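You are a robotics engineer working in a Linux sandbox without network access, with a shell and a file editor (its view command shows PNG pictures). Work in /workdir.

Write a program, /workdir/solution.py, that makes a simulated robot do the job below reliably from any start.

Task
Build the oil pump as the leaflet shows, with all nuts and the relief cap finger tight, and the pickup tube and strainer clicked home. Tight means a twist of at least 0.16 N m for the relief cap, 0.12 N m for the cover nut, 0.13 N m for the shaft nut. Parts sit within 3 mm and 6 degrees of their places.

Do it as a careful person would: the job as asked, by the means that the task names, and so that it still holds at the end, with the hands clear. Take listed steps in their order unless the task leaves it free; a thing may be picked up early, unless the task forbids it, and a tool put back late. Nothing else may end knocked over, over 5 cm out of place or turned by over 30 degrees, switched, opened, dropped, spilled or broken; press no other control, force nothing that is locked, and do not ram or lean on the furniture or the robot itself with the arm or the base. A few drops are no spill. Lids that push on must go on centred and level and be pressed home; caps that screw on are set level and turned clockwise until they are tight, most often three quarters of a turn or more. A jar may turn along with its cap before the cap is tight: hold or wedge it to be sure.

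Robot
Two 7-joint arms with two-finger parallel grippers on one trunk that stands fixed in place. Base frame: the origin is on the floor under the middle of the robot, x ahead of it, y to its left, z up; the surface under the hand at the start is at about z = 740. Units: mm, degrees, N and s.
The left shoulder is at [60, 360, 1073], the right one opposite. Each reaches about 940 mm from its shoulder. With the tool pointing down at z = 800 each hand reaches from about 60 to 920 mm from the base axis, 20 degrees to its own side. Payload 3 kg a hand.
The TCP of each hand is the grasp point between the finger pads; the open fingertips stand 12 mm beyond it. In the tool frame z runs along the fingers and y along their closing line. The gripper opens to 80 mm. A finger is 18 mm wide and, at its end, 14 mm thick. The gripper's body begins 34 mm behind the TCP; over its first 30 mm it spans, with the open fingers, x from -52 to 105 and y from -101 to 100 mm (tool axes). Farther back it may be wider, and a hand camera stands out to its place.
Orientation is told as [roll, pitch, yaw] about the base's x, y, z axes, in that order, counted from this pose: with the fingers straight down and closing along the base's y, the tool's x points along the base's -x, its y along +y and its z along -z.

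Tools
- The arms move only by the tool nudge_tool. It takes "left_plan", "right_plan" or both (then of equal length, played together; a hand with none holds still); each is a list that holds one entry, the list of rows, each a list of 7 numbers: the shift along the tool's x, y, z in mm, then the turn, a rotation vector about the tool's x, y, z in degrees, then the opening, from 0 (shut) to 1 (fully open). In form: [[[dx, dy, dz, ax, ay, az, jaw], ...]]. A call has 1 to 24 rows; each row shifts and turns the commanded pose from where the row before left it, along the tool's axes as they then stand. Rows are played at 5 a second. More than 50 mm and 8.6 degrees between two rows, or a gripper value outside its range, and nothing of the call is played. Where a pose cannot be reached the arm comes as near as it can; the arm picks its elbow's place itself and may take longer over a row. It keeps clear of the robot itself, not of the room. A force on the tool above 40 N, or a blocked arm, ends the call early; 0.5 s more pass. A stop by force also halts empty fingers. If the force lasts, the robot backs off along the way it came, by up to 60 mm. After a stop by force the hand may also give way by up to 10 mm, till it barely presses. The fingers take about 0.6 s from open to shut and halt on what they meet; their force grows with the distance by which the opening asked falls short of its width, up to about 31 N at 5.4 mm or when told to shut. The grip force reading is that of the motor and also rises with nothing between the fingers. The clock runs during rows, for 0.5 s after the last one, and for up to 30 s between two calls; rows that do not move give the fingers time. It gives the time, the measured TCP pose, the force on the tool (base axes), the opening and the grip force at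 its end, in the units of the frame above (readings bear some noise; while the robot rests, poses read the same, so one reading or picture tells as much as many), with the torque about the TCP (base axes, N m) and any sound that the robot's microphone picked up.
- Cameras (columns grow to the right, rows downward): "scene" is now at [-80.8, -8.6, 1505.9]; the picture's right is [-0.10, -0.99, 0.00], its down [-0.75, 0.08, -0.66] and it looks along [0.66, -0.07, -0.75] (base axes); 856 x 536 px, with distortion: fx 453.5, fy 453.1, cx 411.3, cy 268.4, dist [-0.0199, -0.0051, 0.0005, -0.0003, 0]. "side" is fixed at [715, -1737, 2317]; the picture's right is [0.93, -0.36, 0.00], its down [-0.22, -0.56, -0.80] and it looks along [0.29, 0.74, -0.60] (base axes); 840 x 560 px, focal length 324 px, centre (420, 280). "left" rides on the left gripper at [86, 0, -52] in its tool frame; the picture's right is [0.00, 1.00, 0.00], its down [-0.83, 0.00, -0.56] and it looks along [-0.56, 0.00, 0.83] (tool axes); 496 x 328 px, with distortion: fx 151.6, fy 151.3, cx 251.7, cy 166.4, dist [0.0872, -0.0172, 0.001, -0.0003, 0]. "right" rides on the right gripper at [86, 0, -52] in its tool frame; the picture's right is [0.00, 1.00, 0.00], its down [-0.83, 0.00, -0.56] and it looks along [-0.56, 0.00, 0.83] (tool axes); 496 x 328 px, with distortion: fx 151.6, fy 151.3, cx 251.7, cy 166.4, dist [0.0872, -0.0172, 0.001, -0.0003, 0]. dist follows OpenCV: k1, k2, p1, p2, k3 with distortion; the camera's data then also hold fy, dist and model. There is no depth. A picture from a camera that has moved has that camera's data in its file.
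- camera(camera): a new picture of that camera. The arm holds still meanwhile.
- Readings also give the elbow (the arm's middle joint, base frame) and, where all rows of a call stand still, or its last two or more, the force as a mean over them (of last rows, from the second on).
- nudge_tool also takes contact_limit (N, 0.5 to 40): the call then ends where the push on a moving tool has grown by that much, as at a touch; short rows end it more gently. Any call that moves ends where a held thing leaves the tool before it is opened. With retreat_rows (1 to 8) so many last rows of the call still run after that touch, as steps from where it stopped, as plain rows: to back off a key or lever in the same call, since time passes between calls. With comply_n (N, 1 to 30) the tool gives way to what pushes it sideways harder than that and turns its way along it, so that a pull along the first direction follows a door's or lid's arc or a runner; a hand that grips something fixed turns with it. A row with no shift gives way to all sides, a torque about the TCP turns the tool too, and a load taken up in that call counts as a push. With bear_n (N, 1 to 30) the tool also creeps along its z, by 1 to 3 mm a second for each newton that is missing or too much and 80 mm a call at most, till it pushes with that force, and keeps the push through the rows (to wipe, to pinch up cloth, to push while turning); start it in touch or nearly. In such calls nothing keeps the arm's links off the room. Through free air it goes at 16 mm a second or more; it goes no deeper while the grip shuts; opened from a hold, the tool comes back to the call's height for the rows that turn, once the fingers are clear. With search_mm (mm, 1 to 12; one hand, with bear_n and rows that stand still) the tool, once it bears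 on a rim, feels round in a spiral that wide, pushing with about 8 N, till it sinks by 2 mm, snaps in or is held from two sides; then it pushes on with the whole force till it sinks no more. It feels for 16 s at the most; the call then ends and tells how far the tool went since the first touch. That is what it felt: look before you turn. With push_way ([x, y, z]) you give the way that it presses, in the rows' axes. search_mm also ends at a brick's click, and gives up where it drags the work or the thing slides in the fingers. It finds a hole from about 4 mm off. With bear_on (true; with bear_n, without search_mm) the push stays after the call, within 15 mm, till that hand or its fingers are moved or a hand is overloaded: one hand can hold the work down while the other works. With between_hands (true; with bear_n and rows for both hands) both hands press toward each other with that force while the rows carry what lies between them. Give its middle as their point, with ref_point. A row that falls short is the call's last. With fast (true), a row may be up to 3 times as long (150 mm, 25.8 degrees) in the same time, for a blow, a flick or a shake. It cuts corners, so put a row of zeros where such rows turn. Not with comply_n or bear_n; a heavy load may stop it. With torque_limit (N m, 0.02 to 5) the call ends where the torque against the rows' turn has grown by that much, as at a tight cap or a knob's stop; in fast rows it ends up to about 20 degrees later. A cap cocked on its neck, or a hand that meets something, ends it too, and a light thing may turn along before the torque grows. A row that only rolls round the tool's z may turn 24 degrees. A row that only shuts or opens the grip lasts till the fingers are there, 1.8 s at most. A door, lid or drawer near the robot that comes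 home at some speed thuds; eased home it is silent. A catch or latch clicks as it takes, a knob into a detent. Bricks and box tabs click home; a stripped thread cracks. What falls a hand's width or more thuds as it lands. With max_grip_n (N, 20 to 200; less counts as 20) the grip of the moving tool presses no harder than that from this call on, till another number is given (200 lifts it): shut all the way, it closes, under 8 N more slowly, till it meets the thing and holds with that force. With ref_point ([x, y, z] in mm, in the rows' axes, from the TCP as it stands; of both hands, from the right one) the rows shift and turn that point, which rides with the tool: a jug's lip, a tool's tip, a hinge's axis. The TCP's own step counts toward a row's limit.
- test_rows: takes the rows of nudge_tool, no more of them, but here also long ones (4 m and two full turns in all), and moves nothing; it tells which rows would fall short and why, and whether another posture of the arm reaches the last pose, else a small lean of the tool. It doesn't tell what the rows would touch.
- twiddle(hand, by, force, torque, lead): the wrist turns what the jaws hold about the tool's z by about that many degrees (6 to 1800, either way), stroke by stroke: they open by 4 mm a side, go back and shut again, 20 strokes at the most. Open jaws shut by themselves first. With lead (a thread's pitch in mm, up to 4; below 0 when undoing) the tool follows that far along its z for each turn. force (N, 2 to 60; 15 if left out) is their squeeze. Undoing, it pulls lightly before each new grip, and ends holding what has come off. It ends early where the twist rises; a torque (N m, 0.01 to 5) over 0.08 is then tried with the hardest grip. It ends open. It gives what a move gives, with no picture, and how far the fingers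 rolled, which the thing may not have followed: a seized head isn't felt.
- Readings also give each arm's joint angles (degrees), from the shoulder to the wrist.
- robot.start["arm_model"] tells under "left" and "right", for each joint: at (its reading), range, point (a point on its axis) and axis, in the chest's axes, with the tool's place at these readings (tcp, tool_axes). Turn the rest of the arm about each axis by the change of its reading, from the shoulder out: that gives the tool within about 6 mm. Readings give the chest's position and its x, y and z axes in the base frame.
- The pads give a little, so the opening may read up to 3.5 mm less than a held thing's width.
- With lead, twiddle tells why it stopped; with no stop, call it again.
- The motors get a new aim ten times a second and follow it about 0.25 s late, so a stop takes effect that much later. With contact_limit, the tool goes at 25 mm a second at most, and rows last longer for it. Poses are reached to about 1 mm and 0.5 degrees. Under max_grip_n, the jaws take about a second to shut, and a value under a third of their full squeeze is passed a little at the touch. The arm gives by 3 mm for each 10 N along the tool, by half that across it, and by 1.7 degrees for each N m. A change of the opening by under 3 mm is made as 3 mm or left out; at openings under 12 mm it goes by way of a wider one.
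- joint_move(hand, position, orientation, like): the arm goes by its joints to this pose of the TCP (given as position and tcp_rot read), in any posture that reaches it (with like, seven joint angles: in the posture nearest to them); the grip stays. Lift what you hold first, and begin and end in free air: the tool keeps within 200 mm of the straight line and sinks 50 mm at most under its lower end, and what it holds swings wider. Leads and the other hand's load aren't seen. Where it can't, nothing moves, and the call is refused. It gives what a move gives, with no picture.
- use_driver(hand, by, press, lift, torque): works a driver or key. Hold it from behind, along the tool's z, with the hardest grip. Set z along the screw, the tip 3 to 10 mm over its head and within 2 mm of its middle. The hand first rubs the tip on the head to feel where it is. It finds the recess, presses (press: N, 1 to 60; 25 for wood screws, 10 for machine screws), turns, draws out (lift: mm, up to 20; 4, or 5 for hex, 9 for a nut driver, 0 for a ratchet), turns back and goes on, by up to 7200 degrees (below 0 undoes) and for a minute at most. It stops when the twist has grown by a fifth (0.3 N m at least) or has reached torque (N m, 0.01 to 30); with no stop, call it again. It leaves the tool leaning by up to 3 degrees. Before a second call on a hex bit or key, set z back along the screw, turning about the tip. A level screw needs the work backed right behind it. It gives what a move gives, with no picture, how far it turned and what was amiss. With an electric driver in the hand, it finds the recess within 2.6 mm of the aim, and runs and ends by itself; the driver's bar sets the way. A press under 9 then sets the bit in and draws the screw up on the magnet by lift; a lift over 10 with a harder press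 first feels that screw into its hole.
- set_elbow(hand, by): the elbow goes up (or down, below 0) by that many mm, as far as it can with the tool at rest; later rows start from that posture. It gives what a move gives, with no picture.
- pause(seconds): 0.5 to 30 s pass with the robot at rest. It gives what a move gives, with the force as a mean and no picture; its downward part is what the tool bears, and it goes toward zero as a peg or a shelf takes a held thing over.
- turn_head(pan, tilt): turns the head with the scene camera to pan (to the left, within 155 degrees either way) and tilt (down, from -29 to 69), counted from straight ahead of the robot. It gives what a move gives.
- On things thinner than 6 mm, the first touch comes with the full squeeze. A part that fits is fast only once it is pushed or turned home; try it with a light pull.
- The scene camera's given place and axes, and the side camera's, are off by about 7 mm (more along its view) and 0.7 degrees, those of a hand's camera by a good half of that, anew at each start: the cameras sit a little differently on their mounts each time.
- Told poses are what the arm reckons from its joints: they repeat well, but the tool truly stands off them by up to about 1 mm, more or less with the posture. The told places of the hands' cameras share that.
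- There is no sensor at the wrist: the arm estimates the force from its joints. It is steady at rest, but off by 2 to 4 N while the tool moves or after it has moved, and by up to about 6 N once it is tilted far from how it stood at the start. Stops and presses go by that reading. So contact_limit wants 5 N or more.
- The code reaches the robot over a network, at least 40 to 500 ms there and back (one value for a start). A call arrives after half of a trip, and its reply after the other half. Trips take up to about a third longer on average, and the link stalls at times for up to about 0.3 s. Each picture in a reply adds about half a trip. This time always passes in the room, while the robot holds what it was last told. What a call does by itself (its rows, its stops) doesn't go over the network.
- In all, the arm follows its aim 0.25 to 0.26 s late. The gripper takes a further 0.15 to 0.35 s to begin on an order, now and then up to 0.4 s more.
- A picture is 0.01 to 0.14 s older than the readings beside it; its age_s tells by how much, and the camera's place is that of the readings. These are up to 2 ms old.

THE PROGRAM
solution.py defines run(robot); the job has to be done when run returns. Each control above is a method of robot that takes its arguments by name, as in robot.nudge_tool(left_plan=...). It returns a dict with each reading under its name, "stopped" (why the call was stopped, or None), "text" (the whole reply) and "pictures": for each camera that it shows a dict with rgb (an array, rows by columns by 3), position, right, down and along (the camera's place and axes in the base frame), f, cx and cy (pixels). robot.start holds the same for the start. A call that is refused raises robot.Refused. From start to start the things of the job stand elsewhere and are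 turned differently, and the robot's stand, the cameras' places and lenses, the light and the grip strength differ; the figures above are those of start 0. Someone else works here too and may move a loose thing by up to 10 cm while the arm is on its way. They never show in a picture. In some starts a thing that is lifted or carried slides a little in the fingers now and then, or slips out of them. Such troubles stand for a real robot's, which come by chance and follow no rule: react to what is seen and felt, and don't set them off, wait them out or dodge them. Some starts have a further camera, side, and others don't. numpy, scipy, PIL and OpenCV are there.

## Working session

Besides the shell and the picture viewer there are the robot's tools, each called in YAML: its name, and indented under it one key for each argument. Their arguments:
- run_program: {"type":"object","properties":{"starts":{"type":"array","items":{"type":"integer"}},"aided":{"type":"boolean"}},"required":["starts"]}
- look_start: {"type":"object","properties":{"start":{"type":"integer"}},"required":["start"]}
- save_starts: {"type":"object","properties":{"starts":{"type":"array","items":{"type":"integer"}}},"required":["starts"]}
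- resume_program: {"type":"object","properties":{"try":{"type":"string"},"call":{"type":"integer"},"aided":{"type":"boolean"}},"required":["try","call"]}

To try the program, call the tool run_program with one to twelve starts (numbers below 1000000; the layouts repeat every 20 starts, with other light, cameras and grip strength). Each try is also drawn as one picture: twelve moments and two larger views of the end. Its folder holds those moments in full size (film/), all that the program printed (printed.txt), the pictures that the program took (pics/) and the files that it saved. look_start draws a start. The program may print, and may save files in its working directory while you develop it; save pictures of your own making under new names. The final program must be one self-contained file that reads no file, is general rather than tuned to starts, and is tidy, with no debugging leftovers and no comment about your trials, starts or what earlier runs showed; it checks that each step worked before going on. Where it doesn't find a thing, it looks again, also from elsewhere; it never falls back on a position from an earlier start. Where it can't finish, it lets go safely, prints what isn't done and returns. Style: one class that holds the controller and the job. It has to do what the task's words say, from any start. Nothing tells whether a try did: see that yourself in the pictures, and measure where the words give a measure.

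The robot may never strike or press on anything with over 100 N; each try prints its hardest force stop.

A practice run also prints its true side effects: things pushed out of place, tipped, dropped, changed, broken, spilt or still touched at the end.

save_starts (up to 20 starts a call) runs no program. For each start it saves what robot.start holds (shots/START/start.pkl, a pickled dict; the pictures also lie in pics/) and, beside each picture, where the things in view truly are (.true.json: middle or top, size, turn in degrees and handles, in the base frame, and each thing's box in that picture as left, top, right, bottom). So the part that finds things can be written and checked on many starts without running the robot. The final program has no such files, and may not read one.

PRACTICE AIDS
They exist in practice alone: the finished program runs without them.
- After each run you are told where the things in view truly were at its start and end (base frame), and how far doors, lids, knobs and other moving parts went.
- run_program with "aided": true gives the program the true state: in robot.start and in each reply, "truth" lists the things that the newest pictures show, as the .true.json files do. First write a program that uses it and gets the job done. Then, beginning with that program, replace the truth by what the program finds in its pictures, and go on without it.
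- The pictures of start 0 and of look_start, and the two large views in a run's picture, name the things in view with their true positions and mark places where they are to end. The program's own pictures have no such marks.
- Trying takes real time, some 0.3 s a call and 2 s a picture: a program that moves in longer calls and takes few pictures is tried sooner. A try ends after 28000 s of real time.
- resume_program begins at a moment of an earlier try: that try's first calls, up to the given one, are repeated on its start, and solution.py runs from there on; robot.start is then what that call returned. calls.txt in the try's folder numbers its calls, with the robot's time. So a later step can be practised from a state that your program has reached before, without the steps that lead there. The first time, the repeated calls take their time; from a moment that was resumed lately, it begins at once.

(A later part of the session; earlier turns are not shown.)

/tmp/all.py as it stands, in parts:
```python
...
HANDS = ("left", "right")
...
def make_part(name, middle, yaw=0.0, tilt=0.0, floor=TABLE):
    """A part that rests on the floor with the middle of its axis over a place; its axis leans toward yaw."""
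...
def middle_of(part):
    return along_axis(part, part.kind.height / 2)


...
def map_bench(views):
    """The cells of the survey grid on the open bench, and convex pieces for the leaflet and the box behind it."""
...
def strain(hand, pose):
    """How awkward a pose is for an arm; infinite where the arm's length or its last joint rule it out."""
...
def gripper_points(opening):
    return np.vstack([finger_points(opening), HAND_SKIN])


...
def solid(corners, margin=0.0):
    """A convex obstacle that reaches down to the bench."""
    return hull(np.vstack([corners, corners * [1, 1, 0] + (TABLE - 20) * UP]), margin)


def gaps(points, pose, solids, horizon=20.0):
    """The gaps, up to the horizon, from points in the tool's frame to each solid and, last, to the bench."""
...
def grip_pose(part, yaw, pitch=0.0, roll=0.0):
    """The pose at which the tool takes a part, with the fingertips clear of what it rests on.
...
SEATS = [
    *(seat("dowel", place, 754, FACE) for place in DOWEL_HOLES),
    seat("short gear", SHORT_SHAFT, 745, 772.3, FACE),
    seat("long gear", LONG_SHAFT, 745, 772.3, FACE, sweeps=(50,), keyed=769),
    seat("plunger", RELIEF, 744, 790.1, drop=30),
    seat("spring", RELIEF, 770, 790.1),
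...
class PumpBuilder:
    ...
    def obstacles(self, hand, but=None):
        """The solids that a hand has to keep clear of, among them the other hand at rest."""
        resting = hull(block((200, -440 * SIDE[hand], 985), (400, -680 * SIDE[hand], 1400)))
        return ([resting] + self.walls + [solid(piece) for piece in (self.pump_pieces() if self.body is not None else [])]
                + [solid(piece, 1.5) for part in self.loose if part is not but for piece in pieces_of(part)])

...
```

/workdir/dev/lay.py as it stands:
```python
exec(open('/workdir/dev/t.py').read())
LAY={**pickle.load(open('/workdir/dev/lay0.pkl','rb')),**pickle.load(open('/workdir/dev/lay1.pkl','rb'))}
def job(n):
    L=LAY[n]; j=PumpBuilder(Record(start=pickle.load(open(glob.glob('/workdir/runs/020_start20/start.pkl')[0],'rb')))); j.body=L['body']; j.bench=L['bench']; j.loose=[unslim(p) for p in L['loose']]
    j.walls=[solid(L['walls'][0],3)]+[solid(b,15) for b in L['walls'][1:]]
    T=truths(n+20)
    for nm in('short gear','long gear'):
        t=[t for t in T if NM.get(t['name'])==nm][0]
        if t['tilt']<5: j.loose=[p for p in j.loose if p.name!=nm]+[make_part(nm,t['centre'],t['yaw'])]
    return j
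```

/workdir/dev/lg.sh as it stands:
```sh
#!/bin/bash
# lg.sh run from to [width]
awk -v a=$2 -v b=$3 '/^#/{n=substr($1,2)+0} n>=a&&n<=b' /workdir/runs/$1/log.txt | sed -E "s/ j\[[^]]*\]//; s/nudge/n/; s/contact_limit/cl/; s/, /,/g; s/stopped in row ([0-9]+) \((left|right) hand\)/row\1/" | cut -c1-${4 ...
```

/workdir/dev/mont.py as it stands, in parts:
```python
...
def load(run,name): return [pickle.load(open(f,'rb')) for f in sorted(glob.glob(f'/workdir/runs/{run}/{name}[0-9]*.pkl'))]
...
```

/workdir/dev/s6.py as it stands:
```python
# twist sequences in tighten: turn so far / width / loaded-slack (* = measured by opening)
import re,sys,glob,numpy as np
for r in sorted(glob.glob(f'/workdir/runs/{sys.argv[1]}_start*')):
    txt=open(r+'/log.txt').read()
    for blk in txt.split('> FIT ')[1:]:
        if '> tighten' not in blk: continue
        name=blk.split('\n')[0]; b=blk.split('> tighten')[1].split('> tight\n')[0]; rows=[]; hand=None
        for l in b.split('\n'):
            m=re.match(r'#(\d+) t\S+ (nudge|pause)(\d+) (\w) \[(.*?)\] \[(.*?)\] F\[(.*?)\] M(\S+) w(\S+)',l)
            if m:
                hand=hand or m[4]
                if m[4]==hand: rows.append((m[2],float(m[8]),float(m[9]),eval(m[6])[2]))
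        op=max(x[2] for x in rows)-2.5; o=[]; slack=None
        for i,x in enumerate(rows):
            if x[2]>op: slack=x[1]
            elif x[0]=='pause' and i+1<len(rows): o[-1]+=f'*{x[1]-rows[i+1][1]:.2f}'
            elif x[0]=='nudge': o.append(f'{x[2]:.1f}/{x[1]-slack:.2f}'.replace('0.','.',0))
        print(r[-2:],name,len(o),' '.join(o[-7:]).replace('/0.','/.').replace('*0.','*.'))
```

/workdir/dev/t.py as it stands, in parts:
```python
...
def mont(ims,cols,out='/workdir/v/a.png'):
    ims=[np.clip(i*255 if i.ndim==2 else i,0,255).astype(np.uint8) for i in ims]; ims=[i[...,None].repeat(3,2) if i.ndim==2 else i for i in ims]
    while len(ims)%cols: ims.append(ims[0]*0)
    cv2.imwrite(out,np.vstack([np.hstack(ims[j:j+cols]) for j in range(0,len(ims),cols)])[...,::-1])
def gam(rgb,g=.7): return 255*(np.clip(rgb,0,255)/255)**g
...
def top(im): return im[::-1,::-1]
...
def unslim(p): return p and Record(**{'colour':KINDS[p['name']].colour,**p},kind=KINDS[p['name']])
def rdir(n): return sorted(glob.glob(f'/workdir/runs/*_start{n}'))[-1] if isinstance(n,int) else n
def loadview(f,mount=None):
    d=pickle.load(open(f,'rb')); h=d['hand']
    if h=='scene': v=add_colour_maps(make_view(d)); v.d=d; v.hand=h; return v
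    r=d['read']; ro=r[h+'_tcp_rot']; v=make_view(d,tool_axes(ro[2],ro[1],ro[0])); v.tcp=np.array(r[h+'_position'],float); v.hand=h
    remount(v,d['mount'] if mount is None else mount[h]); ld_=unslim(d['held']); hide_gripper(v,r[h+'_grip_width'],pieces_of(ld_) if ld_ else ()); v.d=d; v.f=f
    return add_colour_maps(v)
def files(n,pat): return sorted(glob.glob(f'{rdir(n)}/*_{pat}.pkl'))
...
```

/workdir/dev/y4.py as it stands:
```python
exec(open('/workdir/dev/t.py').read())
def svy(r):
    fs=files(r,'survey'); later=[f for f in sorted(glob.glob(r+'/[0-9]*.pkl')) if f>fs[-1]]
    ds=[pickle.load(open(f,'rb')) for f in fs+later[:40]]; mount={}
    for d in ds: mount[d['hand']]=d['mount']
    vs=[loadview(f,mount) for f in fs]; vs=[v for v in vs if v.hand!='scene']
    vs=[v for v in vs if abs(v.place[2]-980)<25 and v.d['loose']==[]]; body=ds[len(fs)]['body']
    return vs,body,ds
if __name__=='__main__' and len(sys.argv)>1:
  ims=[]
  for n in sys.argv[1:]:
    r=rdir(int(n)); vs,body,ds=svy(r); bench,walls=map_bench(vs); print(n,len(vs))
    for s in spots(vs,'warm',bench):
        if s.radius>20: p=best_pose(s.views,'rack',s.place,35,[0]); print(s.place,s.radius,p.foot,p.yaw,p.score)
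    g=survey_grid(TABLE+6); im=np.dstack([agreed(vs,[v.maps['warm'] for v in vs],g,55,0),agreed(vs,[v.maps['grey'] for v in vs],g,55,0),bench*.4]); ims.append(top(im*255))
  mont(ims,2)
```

View /workdir/v/a.png

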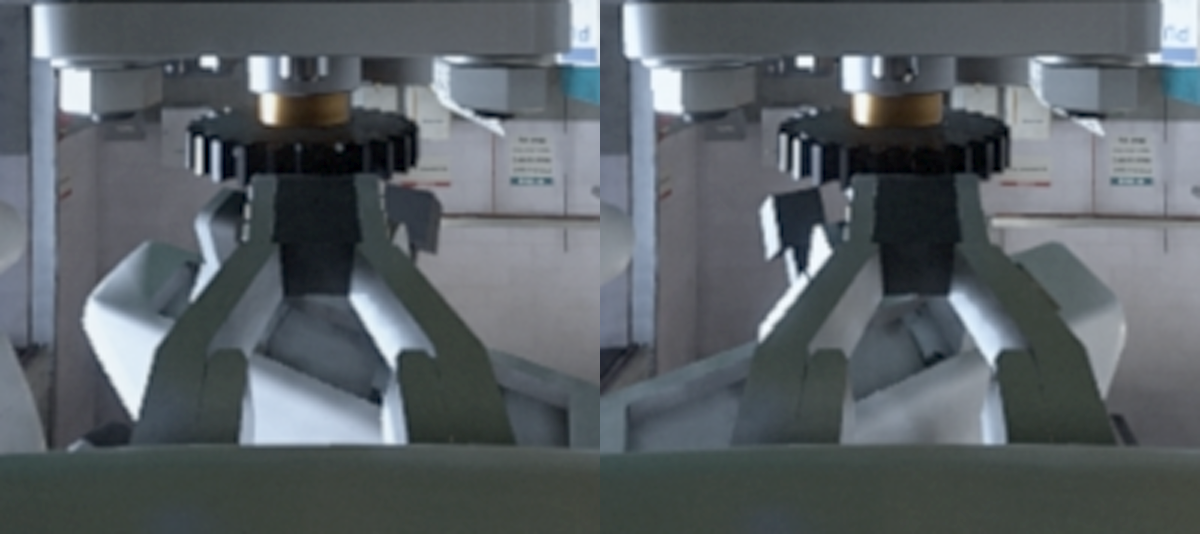

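```bash
cd /workdir; sed -i 's/rows=\[\]; hand=None/rows=[]; hand=None/; s/o=\[\]; slack=None/o=[]; slack=0/' dev/s6.py; python dev/s6.py 028 | grep -E "^1[678] shaft"; python dev/s6.py 028 | grep "cover nut" | awk '{print $1,$(NF-2),$(NF-1),$NF}' | paste - - | column -t; dev/lg.sh 028_start112 130 136 200; dev/lg.sh 028_start111 400 411 150;  dev/lg.sh 028_start105 145 152 330
```

```text
16 shaft nut 15 3 18.3/-0.09 18.3/.04 18.8/.51*.52
17 shaft nut 15 2 18.7/.47*.37 20.3/.27*.35
18 shaft nut 15 7 18.4/.19*.15 18.4/.12 18.4/.23*.06 18.4/-0.11 18.4/.22*.22 18.4/.30*.16 19.4/.44*.46
#130 t263.9 n1 r [509.8,-150.9,814.8] [0.0,-0.1,85.5] F[1.5,-0.6,0.2] M0.14 w23.5 g0   
#131 t265.2 n3 r [509.6,-152.3,868.9] [0.0,-0.1,85.4] F[1.0,1.2,0.8] M0.04 w23.5 g0   
#132 t266.6 n1 r [510.0,-152.2,868.8] [0.0,-0.1,85.5] F[2.0,0.6,0.9] M0.08 w0.0 g33   
#133 t269.0 n9 r [510.0,-152.4,857.1] [0.0,-0.1,85.4] F[0.4,0.0,4.3] M0.01 w0.0 g33 {'cl': 7} row9: touch ["stopped in row 9 (right hand): the force on the tool changed by as much as was asked; the co
> proud -0.2
> DONE long gear
> FIT plunger 4
#134 t270.9 n11 r [511.3,-149.1,857.1] [0.1,-0.1,85.5] F[1.2,-0.5,0.5] M0.05 w10.4 g0  row2: the force on the tool passed its limit at 40 N (the readings are from after the stop) ['stopped in row 2 (r
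#135 t272.8 n6 r [511.1,-148.9,901.9] [0.1,-0.1,85.5] F[2.1,-0.2,1.1] M-0.03 w36.1 g0   
> FIT plunger 4
#136 t276.9 n11 r [488.9,251.8,790.1] [0.0,0.2,79.9] F[1.2,-0.8,0.4] M0.2 w36.1 g0   
#400 t1059.0 n8 l [631.5,-45.7,807.3] [0.1,0.1,-43.6] F[0.7,-1.1,-0.8] M-0.12 w15.4 g37 {'torque_limit': 0.6}  
#401 t1062.6 n8 l [631.5,-45.5,808.3] [0.0,0.1,-43.4] F[1.5,-1.6,-2.1] M-0.15 w15.4 g37 {'torque_limit': 0.6}  
#402 t1066.1 n8 l [631.5,-45.5,807.9] [0.1,0.2,-43.4] F[1.8,-2.5,-1.8] M-0.13 w15.4 g37 {'torque_limit': 0.6}  
#403 t1070.6 n8 l [631.7,-45.3,807.0] [0.1,0.1,-43.1] F[0.3,-2.2,-0.7] M-0.18 w15.4 g37 {'torque_limit': 0.6}  
#404 t1074.3 n8 l [631.5,-45.3,806.4] [0.1,0.2,-43.0] F[1.0,1.2,-2.2] M-0.16 w15.4 g37 {'torque_limit': 0.6}  
#405 t1075.8 n1 l [632.3,-45.4,806.6] [0.1,0.2,-43.1] F[0.1,-0.8,-1.4] M-0.1 w26.4 g0   
> tighten
#406 t1077.4 n3 l [631.5,-44.5,804.9] [0.1,-0.1,17.2] F[1.7,1.2,-1.3] M-0.22 w26.4 g0   
#407 t1079.1 n3 l [632.1,-43.7,805.7] [-0.1,0.0,17.0] F[1.3,1.8,-2.2] M0.0 w15.4 g37  row2: the force on the tool passed its limit at 40 N (the readin
#408 t1080.5 pause0 l [632.1,-43.7,805.7] [-0.1,0.0,17.0] F[0.3,2.0,-1.4] M-0.02 w15.4 g37 {'seconds': 0.5}  
#408 t1080.5 pause0 r [342.1,-560.9,998.0] [0.1,0.0,0.1] F[1.4,-0.7,0.4] M-0.19 w26.4 g0 {'seconds': 0.5}  
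#409 t1082.1 n1 l [632.1,-43.6,805.6] [-0.1,0.0,17.0] F[1.1,1.3,-2.2] M-0.02 w26.4 g0   
#410 t1084.4 n5 l [632.2,-44.7,805.9] [0.0,0.1,-7.3] F[-4.0,2.7,-1.4] M-0.22 w15.4 g37   
#411 t1085.7 n2 l [632.1,-45.1,805.8] [0.0,0.2,-19.1] F[-5.5,1.9,-1.0] M-0.15 w15.4 g37   
#145 t295.5 n2 l [471.7,13.1,833.0] [0.2,0.1,-119.4] F[-0.5,-0.7,-1.2] M0.08 w14.7 g40   
#146 t296.6 n2 l [472.2,13.6,825.3] [0.3,0.1,-119.4] F[-0.3,-0.8,-0.4] M0.22 w14.7 g40 {'cl': 7}  
#147 t298.6 n11 l [472.9,13.9,819.2] [0.3,0.1,-119.4] F[-0.4,-0.4,0.8] M0.08 w14.7 g40 {'cl': 7} row6: touch ["stopped in row 6 (left hand): the force on the tool changed by as much as was asked; the commanded pose now lies on the row's line,as far along as the tool got"]
> feel
#148 t301.4 n3 l [472.9,15.0,802.7] [0.3,0.1,-119.4] F[-0.5,0.6,-0.6] M0.2 w14.7 g40 {'bear_n': 10,'search_mm': 3.5,'push_way': [-0.0017453283658983088,-0.005235955856592642,0.9999847691815925]} row3: the force on the tool passed its limit at 40 N (the readings are from after the stop) ['the left tool went since the first touch:
#149 t302.5 n2 l [472.9,15.0,804.9] [0.3,0.1,-119.4] F[-0.6,0.2,-1.0] M0.02 w14.7 g40 {'cl': 7}  
#150 t303.8 n1 l [473.0,15.0,804.9] [0.3,0.1,-119.4] F[-0.5,0.3,-0.7] M0.01 w24.6 g0   
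> DONE plunger
> FIT spring 5
#151 t308.9 n18 l [339.9,560.0,999.7] [0.0,0.1,0.0] F[0.7,-0.3,0.0] M-0.06 w24.6 g0   
#152 t313.8 n19 r [413.5,60.0,800.9] [0.0,0.1,90.1] F[0.1,0.0,-2.8] M0.01 w35.8 g0   bash: column: command not found
```

```bash
cd /workdir; python dev/s6.py 028 | grep "cover nut" | awk '{print $1,$5,$(NF-2),$(NF-1),$NF}' | paste - - ; cat > dev/z7.py <<'EOF'
exec(open('/workdir/dev/y4.py').read().split("if __name__")[0])
r=rdir(119); f=files(r,'search')[-1]; v=loadview(f); vs,body,ds=svy(r); bench,walls=map_bench(vs); print(v.d['body'],walls[0].round(),[w.min(0).round() for w in walls[1:]])
pickle.dump(dict(bench=bench,walls=walls,body=v.d['body'],loose=v.d['loose'],nfit=v.d['nfit']),open('/workdir/dev/l119.pkl','wb'))
vv=[loadview(f) for f in files(r,'search')[-4:]]
mont([gam(top(v.rgb)) for v in vv],2)
EOF
python dev/z7.py
```

```text
01 17 15.0/.05 15.3/-0.01 15.6/.10*.22	01 17 15.3/-0.05 15.3/.15*-0.08 15.9/.17*.18
01 17 15.3/-0.11 15.3/-0.03 15.9/.23*.19	01 18 15.3/.30*.11 15.6/.19*.24 17.1/.34*.15
03 18 15.2/.10 15.5/.39*.10 16.6/.31*.17	03 18 15.5/.08 15.5/.56*.30 17.0/.38*.30
03 18 15.2/.15*.04 15.5/.45*.27 16.6/.32*.19	03 23 16.3/-0.04*-0.13 15.5/.59*.40 16.6/.29*.12
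05 18 15.0/.23*.15 15.4/.34*.22 16.6/.39*.30	05 18 15.4/.12 15.4/.56*.36 16.6/.47*.14
05 18 15.4/.30*.13 15.4/.27*.15 16.6/.33*.28	05 18 15.4/.04 15.4/.57*.20 16.6/.35*.21
06 18 15.2/.23*.05 15.4/.42*.27 16.7/.22*.16	06 18 15.4/.00 15.6/.32*.29 16.9/.28*.15
06 18 15.4/.23*.10 15.8/.41*.05 17.2/.19*.16	06 18 15.4/.39*.13 15.6/.31*.31 16.9/.10*.10
11 18 15.1/.34*.08 15.4/.17*.22 16.6/.43*.23	11 18 15.4/.57*.06 15.7/.23*.26 17.0/.39*.10
11 18 15.1/.07 15.4/.53*.14 16.7/.23*.15	11 18 15.4/.22*.03 15.5/.15*.31 16.8/.61*.22
12 18 15.4/.22*.11 15.4/.54*.20 16.8/.16*.20	12 18 15.4/.39*.06 15.4/.47*.42 16.8/.48*.27
12 17 15.1/-0.03 15.1/.29*.22 15.1/.33*.27	12 18 15.1/.10 15.1/.38*.41 16.5/.48*.32
13 18 15.2/.17*-0.07 15.6/.21*.12 16.8/.27*.09	13 17 15.2/.04 15.2/.21*.26 15.6/.33*.19
13 17 15.2/-0.10 15.6/.22*.20 16.0/.45*.28	13 17 15.2/-0.18 15.2/.29*.02 16.0/.10*.12
15 17 15.1/-0.03 15.1/.44*.14 15.8/.17*.21	15 18 15.1/-0.08 15.1/.21*.03 15.6/.16*.22
15 17 15.6/.01 15.6/.08 16.1/.24*.18	15 17 15.6/-0.02 15.6/.14*.08 16.3/.27*.22
16 17 15.4/.04 15.4/.12 16.2/.28*.16	16 17 15.4/.24*.02 15.4/.15*.11 16.2/.31*.18
16 17 15.4/-0.04 15.4/.33*.06 16.2/.27*.29	16 17 15.4/.02 15.4/.15*.12 16.2/.17*.16
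17 17 15.2/.02 15.2/.10 16.0/.01*.24	17 17 15.2/-0.01 15.2/.20*.04 16.0/.17*.28
17 18 15.6/.14*.12 16.0/.33*.19 17.2/.22*.10	17 17 15.6/-0.04 15.6/.39*.05 16.4/.18*.15
18 18 15.1/.16*.08 15.5/.20*.25 16.9/.25*.27	18 17 15.5/.09 15.5/.30*.20 15.8/.18*.28
18 19 15.5/.41*.39 16.6/.16*.01 17.3/.31*.17	18 18 15.1/.22*.07 15.5/.47*.27 16.9/.35*.16
19 17 15.4/.03 15.1/.21*.04 15.6/.34*.19	19 17 15.1/.04 15.2/.22*.08 15.6/.25*.30
19 18 15.4/.03 15.7/.30*.13 16.7/.14*.28	
[ 702.89 -105.75   98.41] [[ 865. -295.  740.]
 [ 887.  127.  740.]
 [ 958. -300. 1008.]
 [ 980.  122. 1008.]
 [1060. -305.  740.]
 [1082.  117.  740.]] [array([ 954., -616.,  940.])]
```

View /workdir/v/a.png

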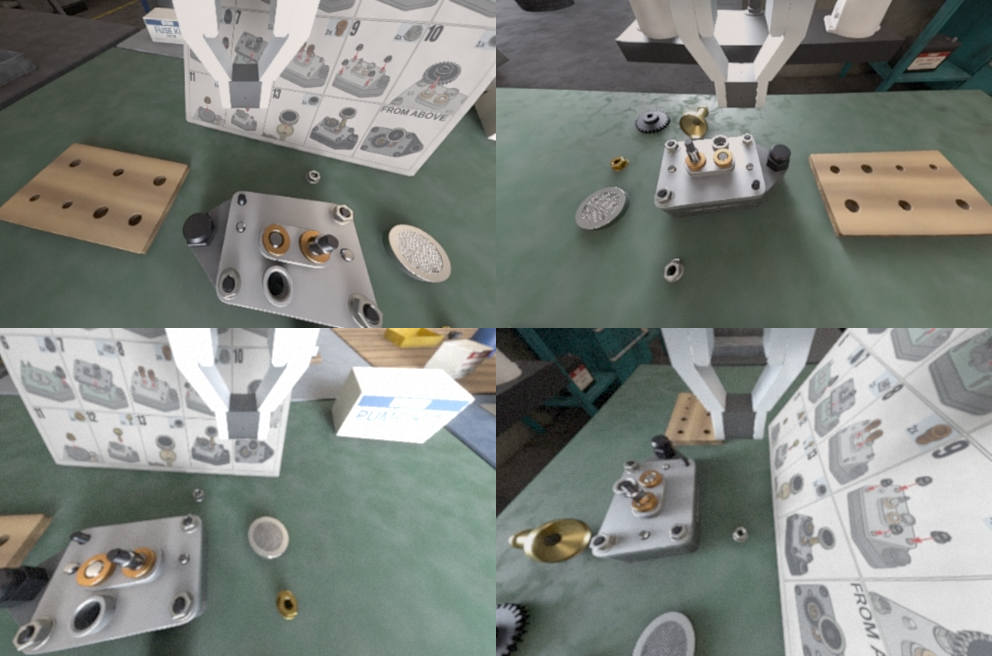

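```bash
cd /workdir; cat > dev/z8.py <<'EOF'
exec(open('/workdir/dev/lay.py').read())
L=pickle.load(open('/workdir/dev/l119.pkl','rb')); j=job(19); j.body=L['body']; j.bench=L['bench']; j.loose=[unslim(p) for p in L['loose']]; j.walls=[solid(L['walls'][0],3)]+[solid(b,15) for b in L['walls'][1:]]
part=make_part('cover nut',(820.5,-144.5),101)
for nf in (0,7,13):
  j.fitted=SEATS[:nf]; R=[]
  for hand in HANDS:
    solids=j.obstacles(hand); pts=gripper_points(38)
    for yaw in range(-270,270,10):
      for pitch in range(-48,49,8):
        for roll in (0,-6,6):
            p=grip_pose(part,yaw,pitch,roll); s=strain(hand,p)
            if s<np.inf:
                g=gaps(pts,p,solids)[:-1].min()
                if g>-2: R.append((round(g,1),hand[0],yaw,pitch,roll,round(s,1),round(p[2])))
  R.sort(reverse=True); print(nf,len(R),[tuple(map(lambda x:x if isinstance(x,str) else float(x),r)) for r in R if r[4]==0][:14])
print([(p.name,middle_of(p).round()) for p in j.loose])
EOF
python dev/z8.py
```

```text
0 39 [(8.5, 'r', -20.0, 0.0, 0.0, 1.0, 756.0), (6.2, 'r', -20.0, -8.0, 0.0, 0.7, 758.0), (5.4, 'r', -30.0, -8.0, 0.0, 0.8, 758.0), (0.9, 'r', 140.0, 24.0, 0.0, 0.6, 759.0), (-0.4, 'r', -10.0, 0.0, 0.0, 1.0, 756.0), (-0.6, 'r', 10.0, 0.0, 0.0, 0.9, 756.0), (-1.1, 'r', 0.0, 0.0, 0.0, 0.9, 756.0), (-1.7, 'r', 40.0, -24.0, 0.0, 0.3, 759.0), (-1.8, 'r', 30.0, -16.0, 0.0, 0.4, 759.0)]
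7 33 [(5.4, 'r', -30.0, -8.0, 0.0, 0.8, 758.0), (2.7, 'r', -20.0, 0.0, 0.0, 1.0, 756.0), (0.9, 'r', 140.0, 24.0, 0.0, 0.6, 759.0), (-0.4, 'r', -10.0, 0.0, 0.0, 1.0, 756.0), (-0.6, 'r', 10.0, 0.0, 0.0, 0.9, 756.0), (-1.1, 'r', 0.0, 0.0, 0.0, 0.9, 756.0), (-1.7, 'r', 40.0, -24.0, 0.0, 0.3, 759.0), (-1.8, 'r', 30.0, -16.0, 0.0, 0.4, 759.0)]
13 9 [(-0.9, 'r', 10.0, 0.0, 0.0, 0.9, 756.0)]
[('rack', array([715., 167., 747.])), ('tube', array([ 563., -150.,  759.])), ('shaft nut', array([ 668., -275.,  746.])), ('strainer', array([ 745., -259.,  746.])), ('drive gear', array([ 560., -251.,  750.]))]
```

```bash
cd /workdir; wc -l src/*.py; cat src/60_plan.py
```

```text
   68 src/10_geom.py
  174 src/20_pic.py
   64 src/30_body.py
  306 src/40_parts.py
   82 src/45_close.py
  171 src/50_room.py
  169 src/60_plan.py
  157 src/70_control.py
  111 src/75_find.py
  346 src/80_job.py
 1648 total

# --------------------------------------------------------------------------- where the parts go

def seat(name, place, foot, entry, top=None, period=10, sweeps=(0,), keyed=0.0, drop=0.0, thread=0.0, twist=0.0,
         clicks=False):
    """A part's place in the body's frame.

    foot, entry, top: the heights of its foot when it is home, where the fit begins and over all that it must pass.
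    period: the turn between two ways to put it in. sweeps: the clockwise turns for which the hand wants room.
    keyed: the height of its foot at which it goes further only if it is turned the right way.
    drop: how far it sinks by itself. thread: how far it is screwed down, to a twist (N m).
    """
    pieces = [piece + [*place, foot] for piece in KINDS[name].shape]
    return Record(name=name, place=place, foot=foot, entry=entry, top=top or entry, period=period, sweeps=sweeps,
                  keyed=keyed, drop=drop, thread=thread, twist=twist, clicks=clicks, pieces=pieces)


PITCH = 1.5
BULKY = ("cover", "tube", "strainer")  # in the hand, these hide the pump from its camera
SCREWED = {"period": 5, "sweeps": (240, 180, 120, 60)}
SEATS = [
    *(seat("dowel", place, 754, FACE) for place in DOWEL_HOLES),
    seat("short gear", SHORT_SHAFT, 745, 772.3, FACE),
    seat("long gear", LONG_SHAFT, 745, 772.3, FACE, sweeps=(50,), keyed=769),
    seat("plunger", RELIEF, 744, 790.1, drop=30),
    seat("spring", RELIEF, 770, 790.1),
    seat("relief cap", RELIEF, 781, 790.1, 806, thread=6.0, twist=0.16, **SCREWED),
    seat("cover", (0, 0), 780.5, 803, 845, period=360, drop=8),
    seat("bush", LONG_SHAFT, 786, 830, 845),
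    seat("bush", SHORT_SHAFT, 786, 811),
    *(seat("cover nut", place, 790.4, 803, thread=8.6, twist=0.12, **SCREWED) for place in STUDS),
    seat("drive gear", LONG_SHAFT, 812, 845, sweeps=(200,), keyed=830),
    seat("shaft nut", LONG_SHAFT, 831.6, 845, thread=9.4, twist=0.13, **SCREWED),
    seat("tube", PORT, 791, 808, 822, clicks=True),
    seat("strainer", PORT, 863, 873, clicks=True),
]


def top_of(part):
    return np.vstack(pieces_of(part))[:, 2].max()


def grips(part):
    """The poses at which a part can be taken, each with a cost for its lean."""
    if part.tilt % 180:
        leans = itertools.product(range(-30, 56, 5), (0, -12, 12, -24, 24))
        return [((pitch / 40) ** 2 + abs(roll) / 4, pose) for pitch, roll in leans for yaw in turns_to(part.yaw, 180)
                for pose in [grip_pose(part, yaw, pitch, roll)] if bite(in_hand(part, pose)) > 2.5]
    yaws = turns_to(part.yaw + part.kind.across, part.kind.flats)
    if part.tilt:
        return [((pitch / 40) ** 2, grip_pose(part, yaw, pitch)) for pitch in range(-29, 56, 6) for yaw in yaws]
    leans = itertools.product((0, -8, 8, -16, 16, -26, 26), (0, -5, 5))
    return [(0.3 * abs(pitch) + 1.5 * abs(roll), grip_pose(part, yaw, pitch, roll)) for pitch, roll in leans for yaw in yaws]


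def in_hand(part, pose):
    """A part in the frame of a tool that has taken it at a pose; the pads set it along and midway between them."""
    own = axes_of(pose).T @ part.axes
    up = own[:, 2] * [1, 0, 1] / np.linalg.norm(own[::2, 2])
    ahead = np.cross(np.cross(up, UP) if part.tilt else own[:, 1], up)
    ahead /= np.linalg.norm(ahead)
    axes = np.column_stack([ahead, np.cross(up, ahead), up])
    hold = axes_of(pose).T @ (part.foot + part.axes @ part.kind.hold - pose[:3]) * [1, 0, 1]
    return Record(**{**vars(part), "foot": hold - axes @ part.kind.hold, "axes": axes})


def bite(held):
    """How far the pads reach past the axis of a part that they have taken as it lay."""
    return np.abs(held.axes[:, 0]) @ [9, 0, 12] - held.axes[:, 0] @ held.foot


def put_pose(held, goal):
    """The tool's pose that brings a held part to a goal."""
    axes = goal.axes @ held.axes.T
    return pose_with(goal.foot - axes @ held.foot, axes)


def swivel(pose, pivot, yaw):
    """A pose turned to another yaw about the upright through a pivot."""
    return pose_at(pivot + about_z(yaw - pose[3]) @ (pose[:3] - pivot), yaw, *pose[4:])


def put_near(held, goal, yaw):
    """The tool's pose, of about this yaw, that brings a held part to a goal."""
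    put = put_pose(held, goal)
    return swivel(put, middle_of(goal), yaw + wrap(put[3] - yaw, goal.period))


def goal_for(part, period=10, sweeps=(0,), lean=58.5):
    """Where a part is to be put, but for whole periods of turn; the tool may lean by so much there."""
    return Record(**vars(part), period=period, sweeps=sweeps, most_lean=lean)


def righting(part):
    """The tilt at which a fallen part is let go, so that it settles one stage nearer to how it is fitted from."""
    if part.tilt == 180:
        return 108
    if part.name == "tube":
        return part.kind.lies[0]
    return round(bearing([part.kind.height / 2, part.kind.shape[0][0, 0]]) / 2) * (part.tilt > 0 and "gear" not in part.name)


def goals_at(name, spot, tilt):
    """The ways in which a part can be put on a spot of the bench at a tilt."""
    if tilt == 0 and name != "cover":
        return [goal_for(make_part(name, spot))]
    return [goal_for(make_part(name, spot, yaw, tilt), 360) for yaw in (180, 135, 225, 90, 270, 0)]


def best_put(hand, held, goal, solids, known):
    """The cost, the pose and the sweep of the best way to bring a held part to a goal; known caches the crowding."""
    first, best = put_pose(held, goal), (np.inf, None, 0)
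    if np.abs(first[4:]).max() > goal.most_lean:
        return best
    points = np.vstack([gripper_points(held.kind.release), finger_points(held.kind.width)])
    poses, costs = [swivel(first, middle_of(goal), yaw) for yaw in turns_to(first[3], goal.period)], []
    for pose in poses:
        cost, key = strain(hand, pose), tuple(np.rint(pose))
        if cost < np.inf and key not in known:
            known[key] = crowding(points, pose, solids)
        costs.append(cost + known.get(key, 0.0) + (abs(pose[4]) / 40) ** 2)
    for sweep in goal.sweeps:
        count = sweep // goal.period
        for last in range(count, len(poses)):
            cost = max(costs[last - count:last + 1]) + 120 / (sweep or np.inf)
            best = min(best, (cost, poses[last], sweep), key=lambda way: way[0])
    return best


def plan_move(hands, part, goal, solids):
    """The best way for a hand to take a part and bring it to a goal, or None. solids gives each hand's obstacles."""
    picks = [(lean + strain(hand, pose), lean, hand, pose) for lean, pose in grips(part) for hand in hands]
    points, own = gripper_points(part.kind.opening), [solid(piece, -3) for piece in pieces_of(part)]
    best, known = Record(cost=np.inf), {}
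    for cost, lean, hand, pick in sorted(picks, key=lambda pick: pick[0]):
        if cost >= best.cost:
            break
        cost += crowding(points, pick, solids[hand])
        if cost < best.cost and crowding(HAND_SKIN, pick, own) < np.inf:
            more, put, sweep = best_put(hand, in_hand(part, pick), goal, solids[hand], known)
            cost += more + (0 if put is None else abs(put[3] - pick[3]) / 600)
            if cost < best.cost:
                best = Record(cost=cost, lean=lean, hand=hand, pick=pick, put=put, sweep=sweep, goal=goal)
    return best if best.cost < np.inf else None


def leads_on(goal, home, solids):
    """Whether a part that is put at a goal on the bench can be taken further from there."""
    if goal.tilt not in (0, *goal.kind.lies):
        return True
    if righting(goal) < goal.tilt:
        return any(plan_move(HANDS, goal, step, solids) for step in goals_at(goal.name, middle_of(goal), righting(goal)))
    onward = plan_move(HANDS, goal, home, solids)
    return onward is not None and onward.lean <= 2


def bracing(holder, shaft, yaw, solids):
    """How one hand's shut fingertips, from this yaw, keep the drive gear from turning while the other turns the nut.

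    The hands lean apart, so that their wrists have room. Gives the cost and the poses at which both begin.
    """
    turner, axes = HANDS[holder == "left"], tool_axes(yaw, -58)
    brace = pose_at(at_height(shaft, 822) - 33 * heading(yaw) - 12 * axes[:, 2], yaw, -58)
    start = pose_at(at_height(shaft, 850), wrap(yaw + 180) + 30, -20)
    cost = strain(holder, brace) + sum(crowding(HAND_SKIN, shifted(brace, -back * axes[:, 2]), solids) for back in (0, 25))
    solids = solids + [hull(piece @ axes.T + brace[:3]) for piece in HAND_PIECES + finger_pieces(0)]
    cost += max(strain(turner, pose) + crowding(gripper_points(33), pose, solids)
                for pose in (yawed(start, -turn) for turn in (0, 30, 60)))
    return Record(cost=cost + abs(abs(yaw) - 90) / 10, holder=holder, turner=turner, brace=brace, start=start)
```

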